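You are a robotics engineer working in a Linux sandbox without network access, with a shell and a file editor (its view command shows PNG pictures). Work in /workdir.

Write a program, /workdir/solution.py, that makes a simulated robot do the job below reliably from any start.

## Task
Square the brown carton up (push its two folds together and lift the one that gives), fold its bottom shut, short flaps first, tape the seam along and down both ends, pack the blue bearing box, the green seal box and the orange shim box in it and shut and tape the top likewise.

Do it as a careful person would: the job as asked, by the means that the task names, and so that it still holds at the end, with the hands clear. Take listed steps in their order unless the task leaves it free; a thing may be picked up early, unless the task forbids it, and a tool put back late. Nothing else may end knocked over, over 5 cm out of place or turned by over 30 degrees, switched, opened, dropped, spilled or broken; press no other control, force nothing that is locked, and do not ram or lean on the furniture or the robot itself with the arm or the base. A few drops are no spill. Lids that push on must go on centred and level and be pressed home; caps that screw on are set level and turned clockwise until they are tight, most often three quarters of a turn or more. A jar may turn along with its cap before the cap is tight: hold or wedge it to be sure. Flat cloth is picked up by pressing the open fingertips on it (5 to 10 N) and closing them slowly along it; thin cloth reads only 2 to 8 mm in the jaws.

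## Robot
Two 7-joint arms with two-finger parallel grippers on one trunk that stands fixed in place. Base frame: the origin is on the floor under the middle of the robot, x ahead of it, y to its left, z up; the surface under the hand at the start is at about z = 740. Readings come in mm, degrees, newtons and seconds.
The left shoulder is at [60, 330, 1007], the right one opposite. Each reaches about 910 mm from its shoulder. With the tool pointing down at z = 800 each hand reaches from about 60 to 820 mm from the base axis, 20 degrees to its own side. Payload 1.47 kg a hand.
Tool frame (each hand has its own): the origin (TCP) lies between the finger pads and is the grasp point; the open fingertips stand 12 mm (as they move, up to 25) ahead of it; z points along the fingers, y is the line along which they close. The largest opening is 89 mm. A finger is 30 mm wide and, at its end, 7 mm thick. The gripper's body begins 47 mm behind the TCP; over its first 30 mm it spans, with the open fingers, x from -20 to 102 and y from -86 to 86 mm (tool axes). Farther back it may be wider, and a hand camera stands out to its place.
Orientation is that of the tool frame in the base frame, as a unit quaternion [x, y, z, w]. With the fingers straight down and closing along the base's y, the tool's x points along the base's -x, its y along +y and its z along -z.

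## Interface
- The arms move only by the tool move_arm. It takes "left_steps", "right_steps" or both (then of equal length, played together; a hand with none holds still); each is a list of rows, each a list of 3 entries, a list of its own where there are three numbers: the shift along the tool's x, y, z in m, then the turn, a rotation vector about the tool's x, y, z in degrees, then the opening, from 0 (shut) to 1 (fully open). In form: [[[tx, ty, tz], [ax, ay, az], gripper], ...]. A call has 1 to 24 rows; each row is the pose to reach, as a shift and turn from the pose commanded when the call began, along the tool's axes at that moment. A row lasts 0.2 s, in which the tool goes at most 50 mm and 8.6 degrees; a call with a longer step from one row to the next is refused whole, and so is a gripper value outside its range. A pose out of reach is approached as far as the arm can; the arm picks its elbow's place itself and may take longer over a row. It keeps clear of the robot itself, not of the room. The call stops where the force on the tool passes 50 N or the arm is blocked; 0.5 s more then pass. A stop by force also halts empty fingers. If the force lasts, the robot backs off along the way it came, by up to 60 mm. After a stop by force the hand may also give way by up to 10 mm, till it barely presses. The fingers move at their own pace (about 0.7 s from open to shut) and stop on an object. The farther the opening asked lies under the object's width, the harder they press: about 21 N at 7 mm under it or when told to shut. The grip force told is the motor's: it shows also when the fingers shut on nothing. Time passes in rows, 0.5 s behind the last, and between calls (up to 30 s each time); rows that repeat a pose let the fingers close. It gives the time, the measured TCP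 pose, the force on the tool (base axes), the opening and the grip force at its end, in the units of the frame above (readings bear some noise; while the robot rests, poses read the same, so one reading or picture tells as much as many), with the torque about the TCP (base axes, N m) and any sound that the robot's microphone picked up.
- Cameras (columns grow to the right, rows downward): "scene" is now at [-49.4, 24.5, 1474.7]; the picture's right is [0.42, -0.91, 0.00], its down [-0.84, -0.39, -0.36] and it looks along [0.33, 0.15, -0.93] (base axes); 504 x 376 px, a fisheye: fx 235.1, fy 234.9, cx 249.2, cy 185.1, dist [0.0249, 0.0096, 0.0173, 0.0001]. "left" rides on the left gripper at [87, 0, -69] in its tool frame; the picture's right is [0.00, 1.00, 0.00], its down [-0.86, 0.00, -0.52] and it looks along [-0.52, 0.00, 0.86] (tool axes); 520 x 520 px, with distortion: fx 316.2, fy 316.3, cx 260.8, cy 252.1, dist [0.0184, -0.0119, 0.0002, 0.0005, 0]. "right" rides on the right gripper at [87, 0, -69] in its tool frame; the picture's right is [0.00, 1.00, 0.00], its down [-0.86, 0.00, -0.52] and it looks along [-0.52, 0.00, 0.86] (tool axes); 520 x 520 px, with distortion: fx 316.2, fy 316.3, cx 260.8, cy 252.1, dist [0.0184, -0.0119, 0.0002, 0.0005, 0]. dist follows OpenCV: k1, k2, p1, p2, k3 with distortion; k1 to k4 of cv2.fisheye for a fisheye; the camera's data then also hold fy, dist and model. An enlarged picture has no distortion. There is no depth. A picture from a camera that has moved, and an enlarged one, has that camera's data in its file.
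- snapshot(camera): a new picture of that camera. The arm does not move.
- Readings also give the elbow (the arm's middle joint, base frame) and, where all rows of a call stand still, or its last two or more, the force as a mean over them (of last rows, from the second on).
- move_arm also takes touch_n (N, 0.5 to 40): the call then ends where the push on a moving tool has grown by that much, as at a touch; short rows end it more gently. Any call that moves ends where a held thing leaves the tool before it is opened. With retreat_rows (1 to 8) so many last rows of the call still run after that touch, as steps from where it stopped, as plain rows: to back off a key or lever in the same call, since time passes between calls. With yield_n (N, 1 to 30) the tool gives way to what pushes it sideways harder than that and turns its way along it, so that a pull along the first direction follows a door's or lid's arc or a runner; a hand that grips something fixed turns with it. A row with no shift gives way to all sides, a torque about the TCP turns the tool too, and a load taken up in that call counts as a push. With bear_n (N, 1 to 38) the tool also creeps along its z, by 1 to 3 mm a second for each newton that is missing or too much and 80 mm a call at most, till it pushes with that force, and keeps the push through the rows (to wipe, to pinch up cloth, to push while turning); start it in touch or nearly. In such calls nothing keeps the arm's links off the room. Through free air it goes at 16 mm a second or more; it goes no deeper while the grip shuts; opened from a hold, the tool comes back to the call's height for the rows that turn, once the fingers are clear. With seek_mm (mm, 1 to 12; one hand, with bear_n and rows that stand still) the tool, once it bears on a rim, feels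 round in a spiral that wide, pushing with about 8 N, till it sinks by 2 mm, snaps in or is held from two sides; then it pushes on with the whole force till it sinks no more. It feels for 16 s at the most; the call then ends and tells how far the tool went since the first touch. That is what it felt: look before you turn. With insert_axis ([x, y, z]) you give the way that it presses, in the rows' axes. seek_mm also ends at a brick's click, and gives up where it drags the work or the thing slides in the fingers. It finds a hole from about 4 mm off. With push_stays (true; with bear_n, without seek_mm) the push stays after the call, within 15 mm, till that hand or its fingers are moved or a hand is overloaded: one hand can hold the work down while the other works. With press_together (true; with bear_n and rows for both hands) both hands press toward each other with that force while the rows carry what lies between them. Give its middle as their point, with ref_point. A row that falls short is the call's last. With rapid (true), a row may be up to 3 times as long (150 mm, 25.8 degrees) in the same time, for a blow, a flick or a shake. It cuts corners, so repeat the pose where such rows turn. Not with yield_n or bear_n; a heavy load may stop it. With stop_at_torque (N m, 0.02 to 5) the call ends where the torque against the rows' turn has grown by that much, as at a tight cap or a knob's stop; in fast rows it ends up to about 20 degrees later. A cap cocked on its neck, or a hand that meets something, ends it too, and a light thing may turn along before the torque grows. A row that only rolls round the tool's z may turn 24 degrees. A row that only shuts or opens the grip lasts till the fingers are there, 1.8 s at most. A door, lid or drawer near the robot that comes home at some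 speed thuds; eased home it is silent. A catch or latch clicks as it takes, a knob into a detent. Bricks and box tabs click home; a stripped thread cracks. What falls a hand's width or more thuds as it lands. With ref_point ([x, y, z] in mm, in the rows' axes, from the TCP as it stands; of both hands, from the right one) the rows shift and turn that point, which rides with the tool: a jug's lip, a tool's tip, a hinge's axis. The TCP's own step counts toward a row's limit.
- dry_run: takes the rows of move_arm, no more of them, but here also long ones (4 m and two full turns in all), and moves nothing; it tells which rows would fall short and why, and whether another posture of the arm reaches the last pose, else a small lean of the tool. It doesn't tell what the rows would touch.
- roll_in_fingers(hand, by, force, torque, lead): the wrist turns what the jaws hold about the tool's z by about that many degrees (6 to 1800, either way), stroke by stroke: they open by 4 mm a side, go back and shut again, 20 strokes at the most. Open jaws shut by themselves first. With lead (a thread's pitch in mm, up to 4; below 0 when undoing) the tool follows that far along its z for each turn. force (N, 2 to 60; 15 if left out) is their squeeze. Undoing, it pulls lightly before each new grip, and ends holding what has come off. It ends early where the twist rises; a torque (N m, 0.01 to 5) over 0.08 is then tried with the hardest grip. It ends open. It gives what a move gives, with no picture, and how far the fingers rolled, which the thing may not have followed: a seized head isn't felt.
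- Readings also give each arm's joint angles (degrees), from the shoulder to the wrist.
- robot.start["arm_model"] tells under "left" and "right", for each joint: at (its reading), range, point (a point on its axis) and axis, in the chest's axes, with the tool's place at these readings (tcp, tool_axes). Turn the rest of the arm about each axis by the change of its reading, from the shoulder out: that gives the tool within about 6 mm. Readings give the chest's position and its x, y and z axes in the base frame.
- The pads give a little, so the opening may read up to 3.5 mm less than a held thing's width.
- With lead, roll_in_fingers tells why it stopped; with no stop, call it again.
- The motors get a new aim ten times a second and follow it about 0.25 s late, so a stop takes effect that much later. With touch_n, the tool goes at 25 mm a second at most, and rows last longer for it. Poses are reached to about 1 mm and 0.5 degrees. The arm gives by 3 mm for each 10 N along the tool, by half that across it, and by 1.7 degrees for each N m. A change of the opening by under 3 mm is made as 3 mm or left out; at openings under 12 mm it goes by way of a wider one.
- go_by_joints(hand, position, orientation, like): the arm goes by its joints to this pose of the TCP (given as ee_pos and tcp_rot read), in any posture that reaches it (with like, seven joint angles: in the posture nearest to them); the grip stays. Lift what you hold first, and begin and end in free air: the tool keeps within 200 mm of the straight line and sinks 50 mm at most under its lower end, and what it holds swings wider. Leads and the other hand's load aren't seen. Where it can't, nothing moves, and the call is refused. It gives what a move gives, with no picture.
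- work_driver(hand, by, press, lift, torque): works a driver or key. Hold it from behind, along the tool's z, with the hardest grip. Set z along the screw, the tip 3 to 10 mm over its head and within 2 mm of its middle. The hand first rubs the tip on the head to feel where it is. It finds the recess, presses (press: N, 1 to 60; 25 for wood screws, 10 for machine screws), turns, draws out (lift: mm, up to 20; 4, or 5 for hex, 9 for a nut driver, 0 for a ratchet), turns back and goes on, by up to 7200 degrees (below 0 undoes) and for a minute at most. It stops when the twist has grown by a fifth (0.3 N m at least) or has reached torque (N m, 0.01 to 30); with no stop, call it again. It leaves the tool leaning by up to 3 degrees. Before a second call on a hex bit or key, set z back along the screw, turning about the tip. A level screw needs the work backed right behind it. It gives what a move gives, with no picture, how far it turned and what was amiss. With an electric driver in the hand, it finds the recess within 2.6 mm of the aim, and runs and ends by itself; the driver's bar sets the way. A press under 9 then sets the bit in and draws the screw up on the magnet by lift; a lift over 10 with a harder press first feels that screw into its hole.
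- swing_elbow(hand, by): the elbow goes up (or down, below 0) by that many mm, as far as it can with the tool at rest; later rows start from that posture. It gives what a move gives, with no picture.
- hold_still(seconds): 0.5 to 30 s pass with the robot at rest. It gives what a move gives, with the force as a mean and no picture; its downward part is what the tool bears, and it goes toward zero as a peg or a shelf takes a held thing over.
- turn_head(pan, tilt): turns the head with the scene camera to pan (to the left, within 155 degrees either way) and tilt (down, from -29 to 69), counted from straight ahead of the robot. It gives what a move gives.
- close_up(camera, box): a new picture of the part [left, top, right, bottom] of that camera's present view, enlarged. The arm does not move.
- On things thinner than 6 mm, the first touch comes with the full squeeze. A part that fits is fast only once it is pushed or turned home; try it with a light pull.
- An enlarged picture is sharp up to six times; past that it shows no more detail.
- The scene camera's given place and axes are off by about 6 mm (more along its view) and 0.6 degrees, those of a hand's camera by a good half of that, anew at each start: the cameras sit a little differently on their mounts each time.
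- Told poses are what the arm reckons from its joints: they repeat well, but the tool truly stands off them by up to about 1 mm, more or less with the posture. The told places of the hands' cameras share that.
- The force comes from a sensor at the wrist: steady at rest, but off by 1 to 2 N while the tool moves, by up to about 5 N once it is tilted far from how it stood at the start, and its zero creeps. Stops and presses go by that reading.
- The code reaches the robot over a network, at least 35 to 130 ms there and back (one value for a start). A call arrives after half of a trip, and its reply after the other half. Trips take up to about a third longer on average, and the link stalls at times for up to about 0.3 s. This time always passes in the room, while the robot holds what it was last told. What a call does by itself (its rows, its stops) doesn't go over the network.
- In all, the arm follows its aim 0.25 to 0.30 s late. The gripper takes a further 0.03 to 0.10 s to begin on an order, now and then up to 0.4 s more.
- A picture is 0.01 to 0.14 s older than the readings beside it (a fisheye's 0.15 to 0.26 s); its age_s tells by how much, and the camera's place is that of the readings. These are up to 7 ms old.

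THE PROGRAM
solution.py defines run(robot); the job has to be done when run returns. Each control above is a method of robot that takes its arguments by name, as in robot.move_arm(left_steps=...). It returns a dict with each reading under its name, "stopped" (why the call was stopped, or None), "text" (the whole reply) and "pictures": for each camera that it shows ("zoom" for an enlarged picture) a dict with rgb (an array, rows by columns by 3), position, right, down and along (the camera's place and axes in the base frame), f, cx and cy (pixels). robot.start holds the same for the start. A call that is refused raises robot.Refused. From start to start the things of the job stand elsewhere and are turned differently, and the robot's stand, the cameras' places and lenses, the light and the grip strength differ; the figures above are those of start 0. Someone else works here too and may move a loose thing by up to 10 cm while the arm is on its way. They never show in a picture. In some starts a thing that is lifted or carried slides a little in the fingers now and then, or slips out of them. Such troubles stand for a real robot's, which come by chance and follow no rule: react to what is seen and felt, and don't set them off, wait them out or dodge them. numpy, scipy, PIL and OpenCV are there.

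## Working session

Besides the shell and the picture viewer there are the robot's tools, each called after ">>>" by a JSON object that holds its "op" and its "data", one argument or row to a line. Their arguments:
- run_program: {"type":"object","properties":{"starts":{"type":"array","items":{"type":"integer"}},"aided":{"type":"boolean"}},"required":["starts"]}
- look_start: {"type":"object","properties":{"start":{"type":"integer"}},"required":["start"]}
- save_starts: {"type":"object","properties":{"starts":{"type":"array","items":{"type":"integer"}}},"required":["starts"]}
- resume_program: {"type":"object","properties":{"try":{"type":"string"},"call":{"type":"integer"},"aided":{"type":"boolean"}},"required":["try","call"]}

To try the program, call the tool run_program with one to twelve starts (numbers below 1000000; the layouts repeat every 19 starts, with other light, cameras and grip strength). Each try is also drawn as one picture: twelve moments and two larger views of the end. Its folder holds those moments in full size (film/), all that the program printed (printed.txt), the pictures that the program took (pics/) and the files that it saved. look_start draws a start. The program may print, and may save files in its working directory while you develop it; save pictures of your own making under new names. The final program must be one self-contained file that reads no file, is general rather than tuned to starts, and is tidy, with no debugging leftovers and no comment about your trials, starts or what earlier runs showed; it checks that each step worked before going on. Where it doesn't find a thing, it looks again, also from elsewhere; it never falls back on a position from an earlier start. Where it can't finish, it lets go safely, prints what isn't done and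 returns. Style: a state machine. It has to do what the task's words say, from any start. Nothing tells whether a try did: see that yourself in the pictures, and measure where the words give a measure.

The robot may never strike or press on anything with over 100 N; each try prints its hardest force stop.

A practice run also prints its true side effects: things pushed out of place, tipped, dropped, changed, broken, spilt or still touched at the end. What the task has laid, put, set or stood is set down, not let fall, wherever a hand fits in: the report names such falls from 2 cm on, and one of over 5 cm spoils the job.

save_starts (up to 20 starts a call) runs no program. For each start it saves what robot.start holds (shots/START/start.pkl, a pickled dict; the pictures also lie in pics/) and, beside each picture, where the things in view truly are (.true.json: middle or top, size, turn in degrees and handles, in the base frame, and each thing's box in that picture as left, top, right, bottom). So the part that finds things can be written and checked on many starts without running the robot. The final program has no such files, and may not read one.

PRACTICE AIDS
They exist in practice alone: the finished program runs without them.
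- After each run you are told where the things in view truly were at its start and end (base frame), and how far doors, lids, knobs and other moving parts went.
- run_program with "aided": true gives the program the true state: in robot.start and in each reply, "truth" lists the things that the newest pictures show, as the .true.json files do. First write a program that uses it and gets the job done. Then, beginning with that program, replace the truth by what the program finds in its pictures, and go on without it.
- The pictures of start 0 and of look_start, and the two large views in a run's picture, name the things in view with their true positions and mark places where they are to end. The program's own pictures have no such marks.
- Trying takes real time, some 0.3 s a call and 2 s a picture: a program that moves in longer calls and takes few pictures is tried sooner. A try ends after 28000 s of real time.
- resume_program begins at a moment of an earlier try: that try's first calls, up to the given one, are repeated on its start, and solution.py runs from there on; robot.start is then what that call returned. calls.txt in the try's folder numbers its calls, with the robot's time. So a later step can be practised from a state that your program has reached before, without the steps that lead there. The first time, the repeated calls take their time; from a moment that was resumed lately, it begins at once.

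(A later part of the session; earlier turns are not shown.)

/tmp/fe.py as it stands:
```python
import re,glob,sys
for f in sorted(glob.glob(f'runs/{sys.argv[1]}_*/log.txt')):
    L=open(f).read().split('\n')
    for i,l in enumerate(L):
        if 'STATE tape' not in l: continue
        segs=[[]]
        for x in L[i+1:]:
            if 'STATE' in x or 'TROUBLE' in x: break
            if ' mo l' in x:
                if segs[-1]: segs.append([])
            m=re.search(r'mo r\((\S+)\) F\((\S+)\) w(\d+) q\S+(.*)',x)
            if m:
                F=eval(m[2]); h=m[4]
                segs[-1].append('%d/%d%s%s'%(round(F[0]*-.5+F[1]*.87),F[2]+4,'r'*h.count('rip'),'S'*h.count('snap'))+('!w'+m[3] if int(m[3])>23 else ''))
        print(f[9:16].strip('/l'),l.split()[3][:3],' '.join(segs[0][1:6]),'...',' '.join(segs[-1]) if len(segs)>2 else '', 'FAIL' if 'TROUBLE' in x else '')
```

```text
truly, at the end (base frame, mm): brown carton middle [483.0, -94.0, 864.0], turned -42.0 degrees; blue bearing box middle [386.0, 246.0, 758.0], turned -25.0 degrees; brown carton inside top [534.0, -36.0, 906.0], turned -42.0 degrees; green seal box middle [575.0, 293.0, 750.0], turned 99.0 degrees; orange shim box middle [679.0, 225.0, 752.0], turned -179.0 degrees; brown carton left bottom flap middle [480.0, 12.0, 908.0], turned to 90.6 degrees (shut 90.0, open 0.0); brown carton left wall middle [451.0, 38.0, 864.0], turned to 89.4 degrees (shut 90.0, open 0.0); brown carton back bottom flap middle [561.0, -8.0, 912.0], turned to 90.2 degrees (shut 90.0, open 0.0); brown carton back wall middle [586.0, 20.0, 864.0], turned to 90.6 degrees (shut 90.0, open 0.0); brown carton front bottom flap middle [509.0, -65.0, 912.0], turned to 90.3 degrees (shut 90.0, open 0.0); brown carton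 left top flap middle [451.0, 38.0, 782.0], turned to 0.0 degrees (shut 90.0, open 0.0); red tape gun middle [541.0, -339.0, 769.0], turned 6.0 degrees; brown carton right bottom flap middle [590.0, -85.0, 908.0], turned to 90.6 degrees (shut 90.0, open 0.0); brown carton back top flap middle [586.0, 20.0, 778.0], turned to -0.1 degrees (shut 90.0, open 0.0); brown carton right wall middle [618.0, -111.0, 864.0], turned to 89.4 degrees (shut 90.0, open 0.0)
truly, parts that move: brown carton back bottom flap turns from 90 (shut) to 0 (open) degrees: 0 at the start, 0 to 90.4 on the way, 90.2 at the end; brown carton front bottom flap turns from 90 (shut) to 0 (open) degrees: 0 at the start, 0 to 90.4 on the way, 90.3 at the end; brown carton back wall turns from 90 (shut) to 0 (open) degrees: 178 at the start, 45.6 to 178 on the way, 90.6 at the end; brown carton left bottom flap turns from 90 (shut) to 0 (open) degrees: 0 at the start, 0 to 149.5 on the way, 90.6 at the end; brown carton left wall turns from 90 (shut) to 0 (open) degrees: 2 at the start, 2 to 134.4 on the way, 89.4 at the end; brown carton back top flap turns from 90 (shut) to 0 (open) degrees: 0 at the start, -0.1 to 4.9 on the way, -0.1 at the end; brown carton front top flap turns from 90 (shut) to 0 (open) degrees: 0 at the start, 0 to 1.3 on the way, 0 at the end; brown carton left top flap turns from 90 (shut) to 0 (open) degrees: 0 at the start, 0 to 0 on the way, 0 at the end
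tape: the roller does not reach the carton
turn_to_gun: the right arm has no posture for the way
turn_to_gun: the right arm has no posture for the way
turn_to_gun: the right arm has no posture for the way
turn_to_gun: the right arm has no posture for the way
turn_to_gun: the right arm has no posture for the way
turn_to_gun: the right arm has no posture for the way
Not done: the job stopped at 'turn_to_gun' on the carton's bottom; packed: nothing.

start 43: the program ran to its end; ended at 848 s after 411 calls; force stops 0; side effects: none; picture: runs/053_start43/film.png
truly, at the start (base frame, mm): brown carton middle [556.0, -81.0, 742.0], turned -66.0 degrees; blue bearing box middle [531.0, 98.0, 758.0], turned 171.0 degrees; brown carton inside top [517.0, -98.0, 818.0], turned -66.0 degrees; green seal box middle [635.0, 176.0, 750.0], turned 133.0 degrees; orange shim box middle [438.0, 214.0, 752.0], turned 21.0 degrees; brown carton back bottom flap middle [538.0, -253.0, 751.0], turned to 0.0 degrees (shut 90.0, open 0.0); brown carton front bottom flap middle [477.0, -116.0, 742.0], turned to 0.0 degrees (shut 90.0, open 0.0); brown carton left bottom flap middle [466.0, -83.0, 748.0], turned to 0.0 degrees (shut 90.0, open 0.0); brown carton back wall middle [617.0, -218.0, 751.0], turned to 178.0 degrees (shut 90.0, open 0.0); brown carton left wall middle [541.0, -49.0, 748.0], turned to 2.0 degrees (shut 90.0, open 0.0); brown carton back top flap middle [696.0, -182.0, 751.0], turned to 0.0 degrees (shut 90.0, open 0.0); red tape gun middle [620.0, -419.0, 769.0], turned -11.0 degrees; brown carton left top flap middle [617.0, -15.0, 748.0], turned to 0.0 degrees (shut 90.0, open 0.0); brown carton front top flap middle [635.0, -46.0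, 742.0], turned to 0.0 degrees (shut 90.0, open 0.0)
truly, at the end (base frame, mm): brown carton middle [568.0, 6.0, 790.0], turned -58.0 degrees; blue bearing box middle [528.0, -22.0, 763.0], turned 70.0 degrees; brown carton inside top [503.0, -34.0, 748.0], turned -58.0 degrees; green seal box middle [460.0, 5.0, 757.0], turned -20.0 degrees; orange shim box middle [511.0, -99.0, 759.0], turned 77.0 degrees; brown carton left top flap middle [465.0, 29.0, 833.0], turned to 91.5 degrees (shut 90.0, open 0.0); brown carton left wall middle [445.0, 61.0, 790.0], turned to 89.3 degrees (shut 90.0, open 0.0); brown carton front top flap middle [536.0, -14.0, 838.0], turned to 90.3 degrees (shut 90.0, open 0.0); brown carton back top flap middle [471.0, -55.0, 838.0], turned to 90.1 degrees (shut 90.0, open 0.0); brown carton left bottom flap middle [465.0, 28.0, 745.0], turned to 89.7 degrees (shut 90.0, open 0.0); red tape gun middle [620.0, -418.0, 769.0], turned -11.0 degrees
truly, parts that move: brown carton back bottom flap turns from 90 (shut) to 0 (open) degrees: 0 at the start, 0 to 90.4 on the way, 90 at the end; brown carton front bottom flap turns from 90 (shut) to 0 (open) degrees: 0 at the start, 0 to 90.4 on the way, 90 at the end; brown carton left bottom flap turns from 90 (shut) to 0 (open) degrees: 0 at the start, 0 to 149.9 on the way, 89.7 at the end; brown carton back wall turns from 90 (shut) to 0 (open) degrees: 178 at the start, 45.8 to 178 on the way, 90.7 at the end; brown carton left wall turns from 90 (shut) to 0 (open) degrees: 2 at the start, 2 to 134.2 on the way, 89.3 at the end; brown carton back top flap turns from 90 (shut) to 0 (open) degrees: 0 at the start, 0 to 90.3 on the way, 90.1 at the end; brown carton left top flap turns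 from 90 (shut) to 0 (open) degrees: 0 at the start, 0 to 150.8 on the way, 91.5 at the end; brown carton front top flap turns from 90 (shut) to 0 (open) degrees: 0 at the start, 0 to 90.4 on the way, 90.3 at the end
pack: a finger touched down beside the blue box
Done: the carton is packed and taped.

start 47: the program ran to its end; ended at 819 s after 384 calls; force stops 0; side effects: none; picture: runs/053_start47/film.png
truly, at the start (base frame, mm): brown carton middle [456.0, -63.0, 742.0], turned -10.0 degrees; blue bearing box middle [387.0, 248.0, 758.0], turned -105.0 degrees; brown carton inside top [449.0, -104.0, 818.0], turned -10.0 degrees; green seal box middle [553.0, 281.0, 750.0], turned 39.0 degrees; orange shim box middle [668.0, 219.0, 752.0], turned 30.0 degrees; brown carton left bottom flap middle [407.0, -138.0, 748.0], turned to 0.0 degrees (shut 90.0, open 0.0); brown carton left wall middle [421.0, -57.0, 748.0], turned to 2.0 degrees (shut 90.0, open 0.0); brown carton front bottom flap middle [441.0, -148.0, 742.0], turned to 0.0 degrees (shut 90.0, open 0.0); brown carton left top flap middle [435.0, 24.0, 748.0], turned to 0.0 degrees (shut 90.0, open 0.0); brown carton back bottom flap middle [589.0, -173.0, 751.0], turned to 0.0 degrees (shut 90.0, open 0.0); brown carton front top flap middle [470.0, 22.0, 742.0], turned to 0.0 degrees (shut 90.0, open 0.0); brown carton back wall middle [604.0, -88.0, 751.0], turned to 178.0 degrees (shut 90.0, open 0.0); brown carton back top flap middle [618.0, -3.0, 751.0], turned to 0.0 degrees (shut 90.0, open 0.0)
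truly, at the end (base frame, mm): brown carton middle [566.0, 8.0, 790.0], turned -59.0 degrees; blue bearing box middle [523.0, -20.0, 765.0], turned -110.0 degrees; brown carton inside top [500.0, -31.0, 748.0], turned -59.0 degrees; green seal box middle [458.0, 11.0, 757.0], turned -21.0 degrees; orange shim box middle [510.0, -96.0, 759.0], turned 77.0 degrees; brown carton left top flap middle [462.0, 31.0, 833.0], turned to 91.4 degrees (shut 90.0, open 0.0); brown carton left wall middle [442.0, 64.0, 790.0], turned to 89.7 degrees (shut 90.0, open 0.0); brown carton front top flap middle [533.0, -12.0, 838.0], turned to 90.3 degrees (shut 90.0, open 0.0); brown carton back top flap middle [467.0, -52.0, 838.0], turned to 90.1 degrees (shut 90.0, open 0.0); red tape gun middle [571.0, -484.0, 769.0], turned -1.0 degrees; brown carton left bottom flap middle [462.0, 31.0, 745.0], turned to 89.7 degrees (shut 90.0, open 0.0)
truly, parts that move: brown carton left bottom flap turns from 90 (shut) to 0 (open) degrees: 0 at the start, 0 to 150.2 on the way, 89.7 at the end; brown carton left wall turns from 90 (shut) to 0 (open) degrees: 2 at the start, 2 to 134.4 on the way, 89.7 at the end; brown carton front bottom flap turns from 90 (shut) to 0 (open) degrees: 0 at the start, 0 to 90.4 on the way, 90 at the end; brown carton left top flap turns from 90 (shut) to 0 (open) degrees: 0 at the start, 0 to 150.7 on the way, 91.4 at the end; brown carton back bottom flap turns from 90 (shut) to 0 (open) degrees: 0 at the start, 0 to 90.4 on the way, 90 at the end; brown carton front top flap turns from 90 (shut) to 0 (open) degrees: 0 at the start, -0.1 to 90.4 on the way, 90.3 at the end; brown carton back wall turns from 90 (shut) to 0 (open) degrees: 178 at the start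, 45.6 to 178 on the way, 90.3 at the end; brown carton back top flap turns from 90 (shut) to 0 (open) degrees: 0 at the start, 0 to 90.3 on the way, 90.1 at the end
Done: the carton is packed and taped.

start 48: the program ran to its end; ended at 613 s after 301 calls; force stops 0; side effects: none; picture: runs/053_start48/film.png
truly, at the start (base frame, mm): blue bearing box middle [468.0, 260.0, 758.0], turned -16.0 degrees; brown carton inside top [625.0, 14.0, 818.0], turned -175.0 degrees; green seal box middle [560.0, 262.0, 750.0], turned -2.0 degrees; orange shim box middle [446.0, 172.0, 752.0], turned -180.0 degrees; brown carton back top flap middle [487.0, -127.0, 751.0], turned to 0.0 degrees (shut 90.0, open 0.0); brown carton right top flap middle [452.0, -126.0, 744.0], turned to -0.0 degrees (shut 90.0, open 0.0); brown carton back wall middle [480.0, -41.0, 751.0], turned to 178.0 degrees (shut 90.0, open 0.0); brown carton right wall middle [444.0, -44.0, 744.0], turned to 2.0 degrees (shut 90.0, open 0.0); brown carton back bottom flap middle [472.0, 45.0, 751.0], turned to 0.0 degrees (shut 90.0, open 0.0); brown carton right bottom flap middle [438.0, 39.0, 744.0], turned to -0.0 degrees (shut 90.0, open 0.0); brown carton front top flap middle [636.0, -114.0, 742.0], turned to 0.0 degrees (shut 90.0, open 0.0); brown carton left top flap middle [671.0, -107.0, 748.0], turned to 0.0 degrees (shut 90.0, open 0.0); brown carton left wall middle [664.0, -25.0, 748.0], turned to 2.0 degrees (shut 90.0, open 0.0); brown carton front bottom flap middle [622.0, 58.0, 742.0], turned to 0.0 degrees (shut 90.0, open 0.0); brown carton left bottom flap middle [657.0, 57.0, 748.0], turned to 0.0 degrees (shut 90.0, open 0.0); red tape gun middle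 [564.0, -451.0, 769.0], turned 10.0 degrees
truly, at the end (base frame, mm): brown carton middle [418.0, 1.0, 864.0], turned -53.0 degrees; blue bearing box middle [468.0, 260.0, 758.0], turned -16.0 degrees; brown carton inside top [480.0, 47.0, 906.0], turned -53.0 degrees; green seal box middle [560.0, 262.0, 750.0], turned -2.0 degrees; orange shim box middle [531.0, 351.0, 752.0], turned 180.0 degrees; red tape gun middle [546.0, -385.0, 789.0], turned 172.0 degrees; brown carton left bottom flap middle [436.0, 106.0, 908.0], turned to 90.8 degrees (shut 90.0, open 0.0); brown carton left wall middle [413.0, 136.0, 864.0], turned to 89.3 degrees (shut 90.0, open 0.0); brown carton back bottom flap middle [512.0, 69.0, 912.0], turned to 90.2 degrees (shut 90.0, open 0.0); brown carton front bottom flap middle [449.0, 24.0, 912.0], turned to 90.3 degrees (shut 90.0, open 0.0); brown carton back wall middle [542.0, 92.0, 864.0], turned to 90.7 degrees (shut 90.0, open 0.0); brown carton right bottom flap middle [525.0, -12.0, 908.0], turned to 90.3 degrees (shut 90.0, open 0.0); brown carton left top flap middle [413.0, 136.0, 782.0], turned to 0.0 degrees (shut 90.0, open 0.0); brown carton right wall middle [547.0, -43.0, 864.0], turned to 89.3 degrees (shut 90.0, open 0.0); brown carton back top flap middle [542.0, 92.0, 778.0], turned to 0.3 degrees (shut 90.0, open 0.0); brown carton right top flap middle [547.0, -43.0, 782.0], turned to -0.0 degrees (shut 90.0, open 0.0)
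truly, parts that move: brown carton back top flap turns from 90 (shut) to 0 (open) degrees: 0 at the start, 0 to 1.8 on the way, 0.3 at the end; brown carton right top flap turns from 90 (shut) to 0 (open) degrees: -0 at the start, -0.2 to -0 on the way, -0 at the end; brown carton back wall turns from 90 (shut) to 0 (open) degrees: 178 at the start, 45.3 to 178 on the way, 90.7 at the end; brown carton right wall turns from 90 (shut) to 0 (open) degrees: 2 at the start, 2 to 134.7 on the way, 89.3 at the end; brown carton back bottom flap turns from 90 (shut) to 0 (open) degrees: 0 at the start, 0 to 90.4 on the way, 90.2 at the end; brown carton right bottom flap turns from 90 (shut) to 0 (open) degrees: -0 at the start, -0.2 to 149.6 on the way, 90.3 at the end; brown carton front top flap turns from 90 (shut) to 0 (open) degrees: 0 at the start, 0 to 0.9 on the way, 0.1 at the end; brown carton left top flap turns from 90 (shut) to 0 (open) degrees: 0 at the start, 0 to 0 on the way, 0 at the end
lay_gun_down: what the right hand held has slipped out
park_gun: the fingers did not close on the tape gun
park_gun: the fingers did not close on the tape gun
park_gun: the fingers did not close on the tape gun
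park_gun: the fingers did not close on the tape gun
park_gun: the fingers did not close on the tape gun
Not done: the job stopped at 'park_gun' on the carton's bottom; packed: nothing.
return_gun: the fingers did not close on the tape gun
return_gun: the fingers did not close on the tape gun
return_gun: the fingers did not close on the tape gun
return_gun: the fingers did not close on the tape gun
return_gun: the fingers did not close on the tape gun
return_gun: the fingers did not close on the tape gun
return_gun: the fingers did not close on the tape gun
Not done: the tape gun is not back in its place.

start 49: the program ran to its end; ended at 807 s after 390 calls; force stops 0; side effects: none; picture: runs/053_start49/film.png
truly, at the start (base frame, mm): brown carton middle [541.0, -38.0, 742.0], turned -111.0 degrees; blue bearing box middle [706.0, 132.0, 758.0], turned -129.0 degrees; brown carton inside top [501.0, -23.0, 818.0], turned -111.0 degrees; green seal box middle [577.0, 288.0, 750.0], turned -122.0 degrees; orange shim box middle [529.0, 139.0, 752.0], turned 140.0 degrees; brown carton back bottom flap middle [406.0, -147.0, 751.0], turned to 0.0 degrees (shut 90.0, open 0.0); brown carton back wall middle [487.0, -178.0, 751.0], turned to 178.0 degrees (shut 90.0, open 0.0); brown carton back top flap middle [568.0, -208.0, 751.0], turned to 0.0 degrees (shut 90.0, open 0.0); brown carton front bottom flap middle [460.0, -7.0, 742.0], turned to 0.0 degrees (shut 90.0, open 0.0); brown carton left bottom flap middle [476.0, 25.0, 748.0], turned to 0.0 degrees (shut 90.0, open 0.0); brown carton left wall middle [553.0, -5.0, 748.0], turned to 2.0 degrees (shut 90.0, open 0.0); brown carton front top flap middle [621.0, -68.0, 742.0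], turned to 0.0 degrees (shut 90.0, open 0.0); brown carton left top flap middle [630.0, -34.0, 748.0], turned to 0.0 degrees (shut 90.0, open 0.0); red tape gun middle [672.0, -430.0, 769.0], turned -7.0 degrees
truly, at the end (base frame, mm): brown carton middle [566.0, 8.0, 790.0], turned -60.0 degrees; blue bearing box middle [524.0, -20.0, 763.0], turned -110.0 degrees; brown carton inside top [499.0, -31.0, 748.0], turned -60.0 degrees; green seal box middle [455.0, 7.0, 757.0], turned 160.0 degrees; orange shim box middle [506.0, -95.0, 759.0], turned 76.0 degrees; brown carton left top flap middle [463.0, 32.0, 833.0], turned to 91.5 degrees (shut 90.0, open 0.0); brown carton left wall middle [443.0, 65.0, 790.0], turned to 89.1 degrees (shut 90.0, open 0.0); brown carton front top flap middle [533.0, -11.0, 838.0], turned to 90.3 degrees (shut 90.0, open 0.0); brown carton back top flap middle [467.0, -52.0, 838.0], turned to 90.1 degrees (shut 90.0, open 0.0); brown carton left bottom flap middle [463.0, 32.0, 745.0], turned to 89.7 degrees (shut 90.0, open 0.0)
truly, parts that move: brown carton back bottom flap turns from 90 (shut) to 0 (open) degrees: 0 at the start, 0 to 90.4 on the way, 90 at the end; brown carton back wall turns from 90 (shut) to 0 (open) degrees: 178 at the start, 45.9 to 178 on the way, 90.9 at the end; brown carton back top flap turns from 90 (shut) to 0 (open) degrees: 0 at the start, -0.1 to 90.4 on the way, 90.1 at the end; brown carton front bottom flap turns from 90 (shut) to 0 (open) degrees: 0 at the start, 0 to 90.4 on the way, 90 at the end; brown carton left bottom flap turns from 90 (shut) to 0 (open) degrees: 0 at the start, 0 to 151.7 on the way, 89.7 at the end; brown carton left wall turns from 90 (shut) to 0 (open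) degrees: 2 at the start, 2 to 134.1 on the way, 89.1 at the end; brown carton front top flap turns from 90 (shut) to 0 (open) degrees: 0 at the start, -0.5 to 90.4 on the way, 90.3 at the end; brown carton left top flap turns from 90 (shut) to 0 (open) degrees: 0 at the start, 0 to 150.8 on the way, 91.5 at the end
clear: the fingers did not close on the orange box
Done: the carton is packed and taped.

start 50: the program ran to its end; ended at 630 s after 335 calls; force stops 0; side effects: none; picture: runs/053_start50/film.png
truly, at the start (base frame, mm): brown carton middle [534.0, -51.0, 742.0], turned -95.0 degrees; blue bearing box middle [511.0, 130.0, 758.0], turned 89.0 degrees; brown carton inside top [492.0, -48.0, 818.0], turned -95.0 degrees; green seal box middle [433.0, 217.0, 750.0], turned 10.0 degrees; orange shim box middle [718.0, 233.0, 752.0], turned 6.0 degrees; brown carton back bottom flap middle [435.0, -193.0, 751.0], turned to 0.0 degrees (shut 90.0, open 0.0); brown carton back wall middle [521.0, -201.0, 751.0], turned to 178.0 degrees (shut 90.0, open 0.0); brown carton front bottom flap middle [448.0, -44.0, 742.0], turned to 0.0 degrees (shut 90.0, open 0.0); brown carton left bottom flap middle [455.0, -9.0, 748.0], turned to 0.0 degrees (shut 90.0, open 0.0); brown carton left wall middle [537.0, -17.0, 748.0], turned to 2.0 degrees (shut 90.0, open 0.0); brown carton back top flap middle [607.0, -208.0, 751.0], turned to 0.0 degrees (shut 90.0, open 0.0); brown carton front top flap middle [620.0, -59.0, 742.0], turned to 0.0 degrees (shut 90.0, open 0.0); brown carton left top flap middle [620.0, -24.0, 748.0], turned to 0.0 degrees (shut 90.0, open 0.0); red tape gun middle [617.0, -420.0, 769.0], turned -11.0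 degrees
truly, at the end (base frame, mm): brown carton middle [422.0, -54.0, 864.0], turned -59.0 degrees; blue bearing box middle [560.0, 241.0, 758.0], turned 90.0 degrees; brown carton inside top [487.0, -15.0, 906.0], turned -59.0 degrees; green seal box middle [433.0, 217.0, 750.0], turned 10.0 degrees; orange shim box middle [718.0, 233.0, 752.0], turned 6.0 degrees; red tape gun middle [842.0, -285.0, 769.0], turned 115.0 degrees; brown carton left bottom flap middle [449.0, 45.0, 908.0], turned to 90.5 degrees (shut 90.0, open 0.0); brown carton left wall middle [431.0, 78.0, 864.0], turned to 87.4 degrees (shut 90.0, open 0.0); brown carton back bottom flap middle [530.0, 4.0, 935.0], turned to 52.8 degrees (shut 90.0, open 0.0); brown carton front bottom flap middle [448.0, -39.0, 935.0], turned to 53.3 degrees (shut 90.0, open 0.0); brown carton back wall middle [556.0, 20.0, 864.0], turned to 92.6 degrees (shut 90.0, open 0.0); brown carton left top flap middle [431.0, 78.0, 782.0], turned to -0.0 degrees (shut 90.0, open 0.0); carton leaflet middle [926.0, -6.0, 873.0], turned -80.0 degrees; brown carton right bottom flap middle [528.0, -80.0, 908.0], turned to 90.2 degrees (shut 90.0, open 0.0); brown carton back top flap middle [556.0, 19.0, 778.0], turned to 0.5 degrees (shut 90.0, open 0.0); brown carton right wall middle [547.0, -113.0, 864.0], turned to 87.4 degrees (shut 90.0, open 0.0)
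truly, parts that move: brown carton back bottom flap turns from 90 (shut) to 0 (open) degrees: 0 at the start, 0 to 90.3 on the way, 52.8 at the end; brown carton back wall turns from 90 (shut) to 0 (open) degrees: 178 at the start, 45.6 to 178 on the way, 92.6 at the end; brown carton front bottom flap turns from 90 (shut) to 0 (open) degrees: 0 at the start, 0 to 90.3 on the way, 53.3 at the end; brown carton left bottom flap turns from 90 (shut) to 0 (open) degrees: 0 at the start, 0 to 149.3 on the way, 90.5 at the end; brown carton left wall turns from 90 (shut) to 0 (open) degrees: 2 at the start, 2 to 134.4 on the way, 87.4 at the end; brown carton back top flap turns from 90 (shut) to 0 (open) degrees: 0 at the start, 0 to 0.5 on the way, 0.5 at the end; brown carton front top flap turns from 90 (shut) to 0 (open) degrees: 0 at the start, 0 to 0.7 on the way, 0.5 at the end; brown carton left top flap turns from 90 (shut) to 0 (open) degrees: 0 at the start, 0 to 0 on the way, -0 at the end
lift_gun: what the right hand held has slipped out
park_gun: the tape gun does not stay where it is seen
park_gun: the tape gun does not stay where it is seen
park_gun: the tape gun does not stay where it is seen
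park_gun: the tape gun does not stay where it is seen
park_gun: the tape gun does not stay where it is seen
park_gun: the tape gun does not stay where it is seen
Not done: the job stopped at 'park_gun' on the carton's bottom; packed: nothing.
return_gun: the tape gun does not stay where it is seen
return_gun: the tape gun does not stay where it is seen
return_gun: the tape gun does not stay where it is seen
return_gun: the tape gun does not stay where it is seen
return_gun: the tape gun does not stay where it is seen
return_gun: the tape gun does not stay where it is seen
return_gun: the tape gun does not stay where it is seen
Not done: the tape gun is not back in its place.

start 54: the program ran to its end; ended at 894 s after 446 calls; force stops 0; side effects: none; picture: runs/053_start54/film.png
truly, at the start (base frame, mm): brown carton middle [569.0, -44.0, 742.0], turned -105.0 degrees; blue bearing box middle [480.0, 201.0, 758.0], turned -86.0 degrees; brown carton inside top [528.0, -33.0, 818.0], turned -105.0 degrees; green seal box middle [657.0, 290.0, 750.0], turned 38.0 degrees; orange shim box middle [753.0, 139.0, 752.0], turned -90.0 degrees; brown carton back bottom flap middle [447.0, -166.0, 751.0], turned to 0.0 degrees (shut 90.0, open 0.0); brown carton back wall middle [530.0, -188.0, 751.0], turned to 178.0 degrees (shut 90.0, open 0.0); brown carton front bottom flap middle [486.0, -21.0, 742.0], turned to 0.0 degrees (shut 90.0, open 0.0); brown carton left bottom flap middle [499.0, 12.0, 748.0], turned to 0.0 degrees (shut 90.0, open 0.0); brown carton left wall middle [578.0, -10.0, 748.0], turned to 2.0 degrees (shut 90.0, open 0.0); brown carton back top flap middle [614.0, -211.0, 751.0], turned to 0.0 degrees (shut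 90.0, open 0.0); brown carton front top flap middle [652.0, -66.0, 742.0], turned to 0.0 degrees (shut 90.0, open 0.0); brown carton left top flap middle [658.0, -31.0, 748.0], turned to 0.0 degrees (shut 90.0, open 0.0); red tape gun middle [571.0, -428.0, 769.0], turned 35.0 degrees
truly, at the end (base frame, mm): brown carton middle [567.0, 7.0, 790.0], turned -59.0 degrees; brown carton left top flap middle [464.0, 30.0, 833.0], turned to 91.4 degrees (shut 90.0, open 0.0); brown carton left wall middle [443.0, 63.0, 790.0], turned to 89.3 degrees (shut 90.0, open 0.0); brown carton front top flap middle [534.0, -13.0, 838.0], turned to 90.2 degrees (shut 90.0, open 0.0); red tape gun middle [571.0, -427.0, 769.0], turned 35.0 degrees; brown carton back top flap middle [468.0, -54.0, 838.0], turned to 90.1 degrees (shut 90.0, open 0.0)
truly, parts that move: brown carton back bottom flap turns from 90 (shut) to 0 (open) degrees: 0 at the start, 0 to 90.3 on the way, 90 at the end; brown carton back wall turns from 90 (shut) to 0 (open) degrees: 178 at the start, 45.2 to 178 on the way, 90.7 at the end; brown carton front bottom flap turns from 90 (shut) to 0 (open) degrees: 0 at the start, 0 to 90.3 on the way, 90 at the end; brown carton left bottom flap turns from 90 (shut) to 0 (open) degrees: 0 at the start, 0 to 147 on the way, 89.7 at the end; brown carton left wall turns from 90 (shut) to 0 (open) degrees: 2 at the start, 2 to 134.8 on the way, 89.3 at the end; brown carton back top flap turns from 90 (shut) to 0 (open) degrees: 0 at the start, 0 to 90.3 on the way, 90.1 at the end; brown carton front top flap turns from 90 (shut) to 0 (open) degrees: 0 at the start, 0 to 90.2 on the way, 90.2 at the end; brown carton left top flap turns from 90 (shut) to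 0 (open) degrees: 0 at the start, 0 to 150.7 on the way, 91.4 at the end
lift_gun: what the right hand held has slipped out
pack: what the left hand held has slipped out
Done: the carton is packed and taped.

start 55: the program ran to its end; ended at 640 s after 322 calls; force stops 0; side effects: none; picture: runs/053_start55/film.png
truly, at the start (base frame, mm): brown carton middle [602.0, -97.0, 742.0], turned -73.0 degrees; blue bearing box middle [409.0, 40.0, 758.0], turned 16.0 degrees; brown carton inside top [562.0, -109.0, 818.0], turned -73.0 degrees; green seal box middle [515.0, 238.0, 750.0], turned -113.0 degrees; orange shim box middle [510.0, 135.0, 752.0], turned -170.0 degrees; brown carton left bottom flap middle [513.0, -87.0, 748.0], turned to 0.0 degrees (shut 90.0, open 0.0); brown carton front bottom flap middle [519.0, -122.0, 742.0], turned to 0.0 degrees (shut 90.0, open 0.0); brown carton back bottom flap middle [562.0, -266.0, 751.0], turned to 0.0 degrees (shut 90.0, open 0.0); brown carton left wall middle [592.0, -64.0, 748.0], turned to 2.0 degrees (shut 90.0, open 0.0); brown carton back wall middle [645.0, -241.0, 751.0], turned to 178.0 degrees (shut 90.0, open 0.0); brown carton left top flap middle [671.0, -40.0, 748.0], turned to 0.0 degrees (shut 90.0, open 0.0); brown carton front top flap middle [685.0, -72.0, 742.0], turned to 0.0 degrees (shut 90.0, open 0.0); brown carton back top flap middle [728.0, -216.0, 751.0], turned to 0.0 degrees (shut 90.0, open 0.0)
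truly, at the end (base frame, mm): brown carton middle [426.0, -49.0, 864.0], turned -57.0 degrees; blue bearing box middle [571.0, 330.0, 758.0], turned 0.0 degrees; brown carton inside top [490.0, -7.0, 906.0], turned -57.0 degrees; green seal box middle [515.0, 238.0, 750.0], turned -112.0 degrees; orange shim box middle [614.0, 230.0, 752.0], turned 90.0 degrees; red tape gun middle [555.0, -487.0, 789.0], turned 169.0 degrees; brown carton left bottom flap middle [450.0, 51.0, 908.0], turned to 90.9 degrees (shut 90.0, open 0.0); brown carton left wall middle [431.0, 84.0, 864.0], turned to 87.4 degrees (shut 90.0, open 0.0); brown carton back bottom flap middle [533.0, 13.0, 935.0], turned to 52.9 degrees (shut 90.0, open 0.0); brown carton front bottom flap middle [452.0, -32.0, 935.0], turned to 53.1 degrees (shut 90.0, open 0.0); brown carton back wall middle [558.0, 30.0, 864.0], turned to 92.6 degrees (shut 90.0, open 0.0); brown carton left top flap middle [431.0, 84.0, 782.0], turned to 0.0 degrees (shut 90.0, open 0.0); brown carton right bottom flap middle [534.0, -70.0, 907.0], turned to 91.2 degrees (shut 90.0, open 0.0); brown carton back top flap middle [558.0, 30.0, 778.0], turned to 0.8 degrees (shut 90.0, open 0.0); brown carton right wall middle [553.0, -103.0, 864.0], turned to 87.4 degrees (shut 90.0, open 0.0)
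truly, parts that move: brown carton left bottom flap turns from 90 (shut) to 0 (open) degrees: 0 at the start, 0 to 149.9 on the way, 90.9 at the end; brown carton front bottom flap turns from 90 (shut) to 0 (open) degrees: 0 at the start, 0 to 90.4 on the way, 53.1 at the end; brown carton back bottom flap turns from 90 (shut) to 0 (open) degrees: 0 at the start, 0 to 90.4 on the way, 52.9 at the end; brown carton left wall turns from 90 (shut) to 0 (open) degrees: 2 at the start, 2 to 134.8 on the way, 87.4 at the end; brown carton back wall turns from 90 (shut) to 0 (open) degrees: 178 at the start, 45.2 to 178 on the way, 92.6 at the end; brown carton left top flap turns from 90 (shut) to 0 (open) degrees: 0 at the start, 0 to 0 on the way, 0 at the end; brown carton front top flap turns from 90 (shut) to 0 (open) degrees: 0 at the start, 0 to 0.5 on the way, 0.2 at the end; brown carton back top flap turns from 90 (shut) to 0 (open) degrees: 0 at the start, 0 to 0.9 on the way, 0.8 at the end
clear: the fingers did not close on the orange box
clear: what the left hand held has slipped out
lift_gun: what the right hand held has slipped out
lift_gun: what the right hand held has slipped out
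park_gun: stopped (right hand): the held thing left the tool; the commanded pose is now the measured one
park_gun: a pose was out of reach
letting go: a pose was out of reach
letting go: a pose was out of reach
letting go: a pose was out of reach
park_gun: stopped (right hand): the held thing left the tool; the commanded pose is now the measured one
park_gun: the fingers did not close on the tape gun
Not done: the job stopped at 'park_gun' on the carton's bottom; packed: nothing.
return_gun: the fingers did not close on the tape gun
return_gun: the fingers did not close on the tape gun
return_gun: the fingers did not close on the tape gun
return_gun: the fingers did not close on the tape gun
return_gun: the fingers did not close on the tape gun
return_gun: the fingers did not close on the tape gun
return_gun: the fingers did not close on the tape gun
Not done: the tape gun is not back in its place.

start 51: the program ran to its end; ended at 790 s after 388 calls; force stops 0; side effects: none; picture: runs/053_start51/film.png
truly, at the start (base frame, mm): brown carton middle [370.0, -40.0, 742.0], turned -67.0 degrees; blue bearing box middle [626.0, 182.0, 758.0], turned 3.0 degrees; brown carton inside top [331.0, -57.0, 818.0], turned -67.0 degrees; green seal box middle [427.0, 187.0, 750.0], turned -26.0 degrees; orange shim box middle [548.0, 94.0, 752.0], turned 20.0 degrees; brown carton left top flap middle [432.0, 25.0, 748.0], turned to 0.0 degrees (shut 90.0, open 0.0); brown carton front top flap middle [449.0, -6.0, 742.0], turned to 0.0 degrees (shut 90.0, open 0.0); brown carton back wall middle [429.0, -178.0, 751.0], turned to 178.0 degrees (shut 90.0, open 0.0); brown carton left wall middle [356.0, -8.0, 748.0], turned to 2.0 degrees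 (shut 90.0, open 0.0); brown carton back top flap middle [509.0, -143.0, 751.0], turned to 0.0 degrees (shut 90.0, open 0.0); brown carton back bottom flap middle [350.0, -212.0, 751.0], turned to 0.0 degrees (shut 90.0, open 0.0); brown carton left bottom flap middle [280.0, -41.0, 748.0], turned to 0.0 degrees (shut 90.0, open 0.0); brown carton front bottom flap middle [291.0, -74.0, 742.0], turned to 0.0 degrees (shut 90.0, open 0.0); red tape gun middle [440.0, -404.0, 769.0], turned 5.0 degrees
truly, at the end (base frame, mm): brown carton middle [566.0, 8.0, 790.0], turned -59.0 degrees; blue bearing box middle [526.0, -19.0, 765.0], turned -112.0 degrees; brown carton inside top [500.0, -31.0, 748.0], turned -59.0 degrees; green seal box middle [453.0, 8.0, 757.0], turned -19.0 degrees; orange shim box middle [559.0, 320.0, 752.0], turned 0.0 degrees; brown carton left top flap middle [462.0, 31.0, 833.0], turned to 91.5 degrees (shut 90.0, open 0.0); brown carton left wall middle [442.0, 64.0, 790.0], turned to 89.8 degrees (shut 90.0, open 0.0); red tape gun middle [439.0, -401.0, 769.0], turned 5.0 degrees; brown carton front top flap middle [533.0, -11.0, 838.0], turned to 90.3 degrees (shut 90.0, open 0.0); brown carton back top flap middle [467.0, -52.0, 838.0], turned to 90.1 degrees (shut 90.0, open 0.0); brown carton left bottom flap middle [462.0, 31.0, 745.0], turned to 89.7 degrees (shut 90.0, open 0.0)
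truly, parts that move: brown carton left top flap turns from 90 (shut) to 0 (open) degrees: 0 at the start, 0 to 150.7 on the way, 91.5 at the end; brown carton front top flap turns from 90 (shut) to 0 (open) degrees: 0 at the start, -0.6 to 90.4 on the way, 90.3 at the end; brown carton back wall turns from 90 (shut) to 0 (open) degrees: 178 at the start, 45.4 to 178 on the way, 90.2 at the end; brown carton left wall turns from 90 (shut) to 0 (open) degrees: 2 at the start, 2 to 134.6 on the way, 89.8 at the end; brown carton back top flap turns from 90 (shut) to 0 (open) degrees: 0 at the start, 0 to 90.3 on the way, 90.1 at the end; brown carton back bottom flap turns from 90 (shut) to 0 (open) degrees: 0 at the start, 0 to 90.4 on the way, 90 at the end; brown carton left bottom flap turns from 90 (shut) to 0 (open) degrees: 0 at the start, 0 to 150.1 on the way, 89.7 at the end; brown carton front bottom flap turns from 90 (shut) to 0 (open) degrees: 0 at the start, 0 to 90.4 on the way, 90 at the end
Done: the carton is packed and taped.
```

```bash
cd /workdir && grep -nE "STATE pack|find orange|STATE fold_short top" runs/053_start51/log.txt | tail -14; echo; python3 /tmp/fe.py 053; echo; awk '/STATE turn_to_gun/{p=1} p' runs/053_start42/log.txt | cut -c1-150 | sed -n 16,100p
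```

```text
7:10   find orange (558,88,21) (70, 48, 24) (548,94,752,20,0)
51:50   find orange (549,94,20) (70, 48, 24) (548,94,752,20,0)
59:58   find orange (560,320,0) (70, 48, 24) (559,320,752,0,0)
240:231 STATE pack top 454.5
247:237   find orange (412,52,65) (70, 48, 24) (559,320,752,0,0)
260:249 STATE pack top 490.3
268:256   find orange None  (559,320,752,0,0)
280:267 STATE pack top 529.8
288:274   find orange (409,50,91) (70, 48, 24) (559,320,752,0,0)
289:274 STATE fold_short top 540.7

start38 bot -4/2 -6/2r -7/2 -7/1r -8/2 ... -3/8 -2/10 -1/10 1/6 -2/2 -1/2 3/2r 4/3 4/3r 4/2r 3/1S 
start38 top -4/2 -5/2r -7/2 -7/0r -7/1r ... -2/9 -2/9 2/7 0/2 -2/2 4/2r 4/2r 4/2rrS 3/1S 
start39 bot -2/0r -4/0 -5/-1 -7/0 -6/-2r ... -1/7 0/7 1/7 3/4 0/0 1/0 6/0r 5/0r 6/0 6/0r 5/-2S 
start39 top -4/0r -4/0rS -6/0 -6/-1rS -7/-1r ... 0/7 0/7 0/7 3/4 0/0 3/0 7/0r 6/1r 6/1rrS 4/0S 
start41 bot -5/0r -6/1 -5/-1r -6/-1r 0/1r ... 0/7 1/8 2/4 0/0 2/0 5/0r 5/0r 6/0r 4/-1S 
start41 top -4/0 -5/0r -7/0 -5/-1r -6/-1r ... 0/6 0/8 4/5 2/2 0/0 0/0 4/0r 5/0 6/0r 7/0rrS 4/-1S 
start42 bot -4/0 -5/0r -7/0 -6/-1r -7/-1r ... 0/3 0/8 0/7 1/7 2/0 0/-1 2/0 3/0 2/-1 2/-1 1/-1 3/0 2/-1 1/-1 FAIL
start43 bot -3/1 -4/0r -5/1 -6/0r -6/-1r ... 0/7 0/8 1/8 4/4 1/0 2/0 7/1r 7/1r 7/1r 5/0S 
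start43 top -2/0 -4/1r -5/1 -5/-1r -5/-1r ... 1/7 0/8 1/7 3/4 1/0 3/0 5/0r 7/0 7/0r 7/0rrS 5/0S 
start47 bot -2/1r -4/0 -7/1 -6/-1r -6/-1r ... 0/6 -1/8 4/6 2/4 0/0 0/0 5/1r 5/1 6/1 6/1r 5/0r 7/1 6/1S 
start47 top -4/0 -4/0r -7/0 -6/0r -7/-1r ... -1/8 0/8 3/5 1/1 2/0 7/0r 6/0r 7/1rrS 4/-1S 
start48 bot -5/2r -6/2 -8/2 -8/0r -9/0r ... -2/9 -2/9 3/7 0/5 -2/1 -2/1 3/1r 3/1 4/2 3/2r 3/1 4/2 4/2r 2/1S 
start49 bot -4/1r -5/1 -5/0r -6/0r -2/3r ... 0/7 0/8 4/6 3/3 1/0 1/0 5/0r 5/1 6/1 7/1r 7/0r 4/0S 
start49 top -4/0r -6/1rS -5/0rS -6/0r -3/3r ... 0/7 0/8 1/8 3/5 2/0 2/0 7/1r 7/0r 7/1rrS 5/1S 
start51 bot -5/-1r -5/-1 -8/0 -6/-2r -6/-2r ... 0/6 -1/7 2/4 0/-1 0/-1 5/-1r 5/-1r 5/-1r 4/-1S 
start51 top -4/-1r -5/-1 -7/0 -7/-2r -7/-2r ... -1/7 -2/6 2/4 0/0 1/-1 5/-1r 5/-1r 5/-1rrS 4/-2S 
start54 bot -5/0r -6/0 -7/1 -7/-1r -7/-1r ... 0/7 0/7 1/7 1/3 -1/-1 -1/-1 2/-1r 3/-1 4/0 5/0 5/0r 4/0r 5/0 4/-1S 
start54 top -4/0rrS -6/0 -6/-1rS -7/-1r -3/2r ... -1/6 -1/6 -1/6 2/3 -1/-1 1/-1 6/0r 6/0r 6/0rrS 3/-1S 

97 STATE hold_flaps bottom 202.1
98     mo l(461,27,1026) F(0,0,0) w67 q(3,-12,28,126,25,44,138)   
99     mo l(462,28,972) F(0,0,2) w67 q(4,-8,30,132,25,35,136)   
100     mo l(463,29,940) F(-1,0,10) w48 q(4,-5,30,135,26,29,135)   
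100 STATE lift_gun bottom 210.9
101     mo r(562,-564,978) F(0,0,0) w88 q(-16,16,-14,95,12,69,86)   
102   find red tape (592,-480,61) (0, 0, -42) (591,-481,769,60,0)
103     mo r(587,-526,818) F(0,0,0) w45 q(-13,28,-11,106,16,47,86)   
104     mo r(586,-525,773) F(0,0,0) w45 q(-14,32,-10,107,18,41,84)   
105     mo r(586,-525,773) F(0,0,0) w22 q(-14,32,-10,107,18,41,84)   
106   jaws [-27.6  -6.8   6.9]
107     mo r(585,-528,773) F(0,0,0) w22 q(-14,32,-10,107,18,41,84)   
108     sw r(585,-528,773) F(0,0,0) w22 q(-14,32,-10,107,18,41,84)    right hand out of reach, approached as far as the arm can: row 1
109     mo r(589,-508,865) F(0,0,-4) w22 q(-44,38,31,143,11,-67,70)   
110     mo r(654,-306,1105) F(0,0,-4) w22 q(-43,22,26,117,-70,-56,70)   
111     go r(654,-307,1106) F(0,0,-4) w22 q(-7,21,-16,115,-66,-67,79)   
112   jaws [-30.3  -6.6   8. ]
112 STATE tape bottom 230.0
113     mo r(634,-270,986) F(0,0,-4) w22 q(-5,32,-11,126,-53,-75,62)   
114     mo r(627,-259,987) F(2,-3,-4) w22 q(-4,30,-11,129,-51,-74,59)   
115     mo r(625,-258,988) F(3,-4,-4) w22 q(-4,30,-11,130,-51,-74,59)   rip
116     mo r(625,-256,988) F(3,-6,-4) w22 q(-3,30,-11,130,-51,-74,58)   
117     mo r(624,-255,1010) F(3,-5,-5) w22 q(-4,26,-11,130,-52,-72,60)   rip
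118     mo r(623,-254,1031) F(3,-6,-5) w23 q(-4,23,-11,131,-53,-70,63)   rip
119     mo r(611,-232,1064) F(2,-2,-3) w22 q(-1,14,-11,134,-53,-64,57)   rip
120     mo r(593,-200,1091) F(0,0,-4) w22 q(4,6,-10,140,-48,-57,44)   
121     mo r(592,-200,1089) F(0,0,-4) w22 q(4,6,-10,140,-48,-57,44)   
122     mo r(592,-199,1089) F(0,0,-2) w22 q(4,6,-10,140,-48,-58,44)   
123     mo r(571,-165,1102) F(0,0,0) w22 q(8,-1,-6,146,-38,-52,29)   
124     mo r(571,-165,1102) F(0,-1,2) w22 q(8,-1,-6,146,-38,-53,29)   
125     mo r(534,-101,1110) F(1,-1,3) w22 q(14,-8,5,152,-14,-48,5)   rip, rip
126     mo r(507,-55,1111) F(0,-1,3) w22 q(18,-8,16,153,6,-47,-10)   rip, rip
127     mo l(462,29,949) F(0,0,-1) w48 q(4,-6,30,134,26,31,135)  stopped in row 4 (left hand): the held thing left the tool; the comman 
128     mo l(461,28,949) F(0,0,0) w48 q(4,-6,30,134,26,31,136)   
129     mo l(502,214,1031) F(0,0,-1) w44 q(-2,7,6,99,20,90,52)   
130     mo r(506,-53,1112) F(0,0,0) w22 q(18,-8,16,153,7,-47,-11)   
131     mo r(506,-53,1112) F(0,-1,3) w22 q(18,-8,16,153,7,-47,-11)   
132     mo r(482,-11,1111) F(0,-1,3) w22 q(22,-6,26,150,26,-49,-27)   rip
133     mo r(455,34,1108) F(0,-1,3) w22 q(26,0,34,144,42,-54,-44)   rip
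134     mo r(422,91,1096) F(0,-1,2) w22 q(36,12,38,133,54,-65,-68)   rip
135     mo r(397,135,1079) F(0,-1,2) w22 q(44,23,37,124,57,-74,-83)   rip
136     mo r(376,170,1053) F(0,-1,1) w22 q(53,32,33,116,58,-80,-96)   rip
137     mo l(515,70,956) F(0,0,-1) w44 q(9,17,12,99,22,74,63)   
138     mo l(515,70,941) F(-3,2,11) w46 q(10,18,12,100,22,72,63)   
139     mo r(372,177,1047) F(0,0,-1) w22 q(54,34,32,114,58,-81,-99)  stopped in row 5 (left hand): the held thing left the tool; the comman 
140     mo r(370,176,1048) F(0,0,4) w22 q(54,34,33,114,57,-81,-98)   
141     mo r(365,184,1044) F(0,0,3) w22 q(56,35,32,112,58,-82,-100)   
142     mo r(362,189,1045) F(0,1,3) w22 q(56,36,32,111,58,-82,-100)   
143     mo r(360,193,1041) F(-1,2,-4) w22 q(56,37,33,110,58,-82,-99)   
144     mo r(359,195,1024) F(0,0,-5) w22 q(58,39,32,110,57,-83,-98)   
145     mo r(365,186,1024) F(-1,2,-4) w22 q(56,38,32,112,57,-83,-96)   
146     mo r(366,183,1024) F(-2,2,-4) w22 q(56,38,32,113,57,-83,-95)   
147     mo r(367,181,1024) F(-1,2,-5) w22 q(55,37,32,114,56,-82,-95)   
148     mo r(368,179,1024) F(-1,2,-5) w22 q(55,37,32,114,56,-82,-95)   
149     mo r(370,177,1023) F(-1,1,-5) w22 q(55,37,32,115,56,-82,-95)   
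150     mo r(370,175,1024) F(-2,2,-4) w22 q(55,36,32,115,56,-82,-94)   
151     mo r(372,172,1024) F(-1,2,-5) w22 q(54,36,32,116,56,-82,-94)   
152     mo r(374,170,1023) F(-1,1,-5) w22 q(54,36,31,116,56,-82,-94)   
152 TROUBLE the roller does not reach the carton
153     mo r(368,180,1075) F(0,0,-4) w22 q(50,29,37,114,60,-76,-81)   
154     mo l(503,214,1038) F(0,0,-1) w44 q(-1,7,5,97,20,91,52)   
155     mo r(656,-308,1104) F(0,1,-5) w22 q(4,24,-30,113,-65,-71,82)   snap
156     mo r(580,-524,823) F(0,0,-1) w22 q(-5,37,-15,142,0,-60,104)   
157     mo r(583,-526,773) F(-2,-1,6) w22 q(-49,36,29,108,-14,40,106)   
158     mo r(582,-526,773) F(0,0,0) w45 q(-49,35,29,108,-14,40,106)   
159     mo r(579,-534,983) F(0,0,0) w45 q(-53,19,34,94,-4,69,101)   
160     mo r(578,-538,1023) F(0,0,0) w45 q(-53,18,34,89,-3,75,100)   
160 STATE park_gun bottom 324.1
161     go r(430,-400,1150) F(0,0,-1) w45 q(-11,-18,0,105,0,93,-11)   
162     mo l(441,249,1127) F(0,0,-1) w89 q(4,-16,7,107,2,89,10) r(430,-400,1150) F(0,0,0) w89 q(-11,-18,0,105,0,93,-11)   
163   find red tape (584,-482,59) (0, 0, -42) (588,-482,769,60,0)
164     mo r(600,-490,982) F(0,0,0) w89 q(-13,18,-4,92,1,71,-77)   
165   find red tape (586,-482,60) (0, 0, -42) (588,-482,769,60,0)
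165 STATE turn_to_gun bottom 332.3
166     go l(386,156,1012) F(0,0,-1) w89 q(2,-35,17,144,28,58,125)   
167     go r(602,-210,1013) F(0,0,0) w89 q(8,22,-4,80,19,87,61)   
169   see (494,-27,-59) -> check_tape (534,-36,-42) 0.53 0.76 0.46 C(534,-37,864) -42/90 bB90 fB90 lB90 lW89 rB90
170     mo l(375,105,1012) F(0,0,0) w89 q(-1,-38,30,145,30,52,150) r(642,-186,1011) F(0,0,0) w89 q(8,41,0,51,15,101,50)   
172   see (534,-36,-42) -> check_tape (534,-36,-41) 0.55 0.71 0.34 C(534,-37,864) -42/90 bB90 fB90 lB90 lW89 rB90
173     go r(401,-262,1145) F(0,0,0) w89 q(0,-17,0,105,16,101,50)   
174     go r(457,-331,1151) F(0,0,-1) w89 q(1,-17,-1,105,0,88,0)   
174 TROUBLE the right arm has no posture for the way
174 STATE turn_to_gun bottom 346.2
175     mo r(641,-186,1010) F(0,0,0) w89 q(6,41,4,52,12,101,51)   
177   see (534,-36,-41) -> check_tape (533,-36,-41) 0.55 0.71 0.34 C(534,-37,864) -42/90 bB90 fB90 lB90 lW89 rB90
```

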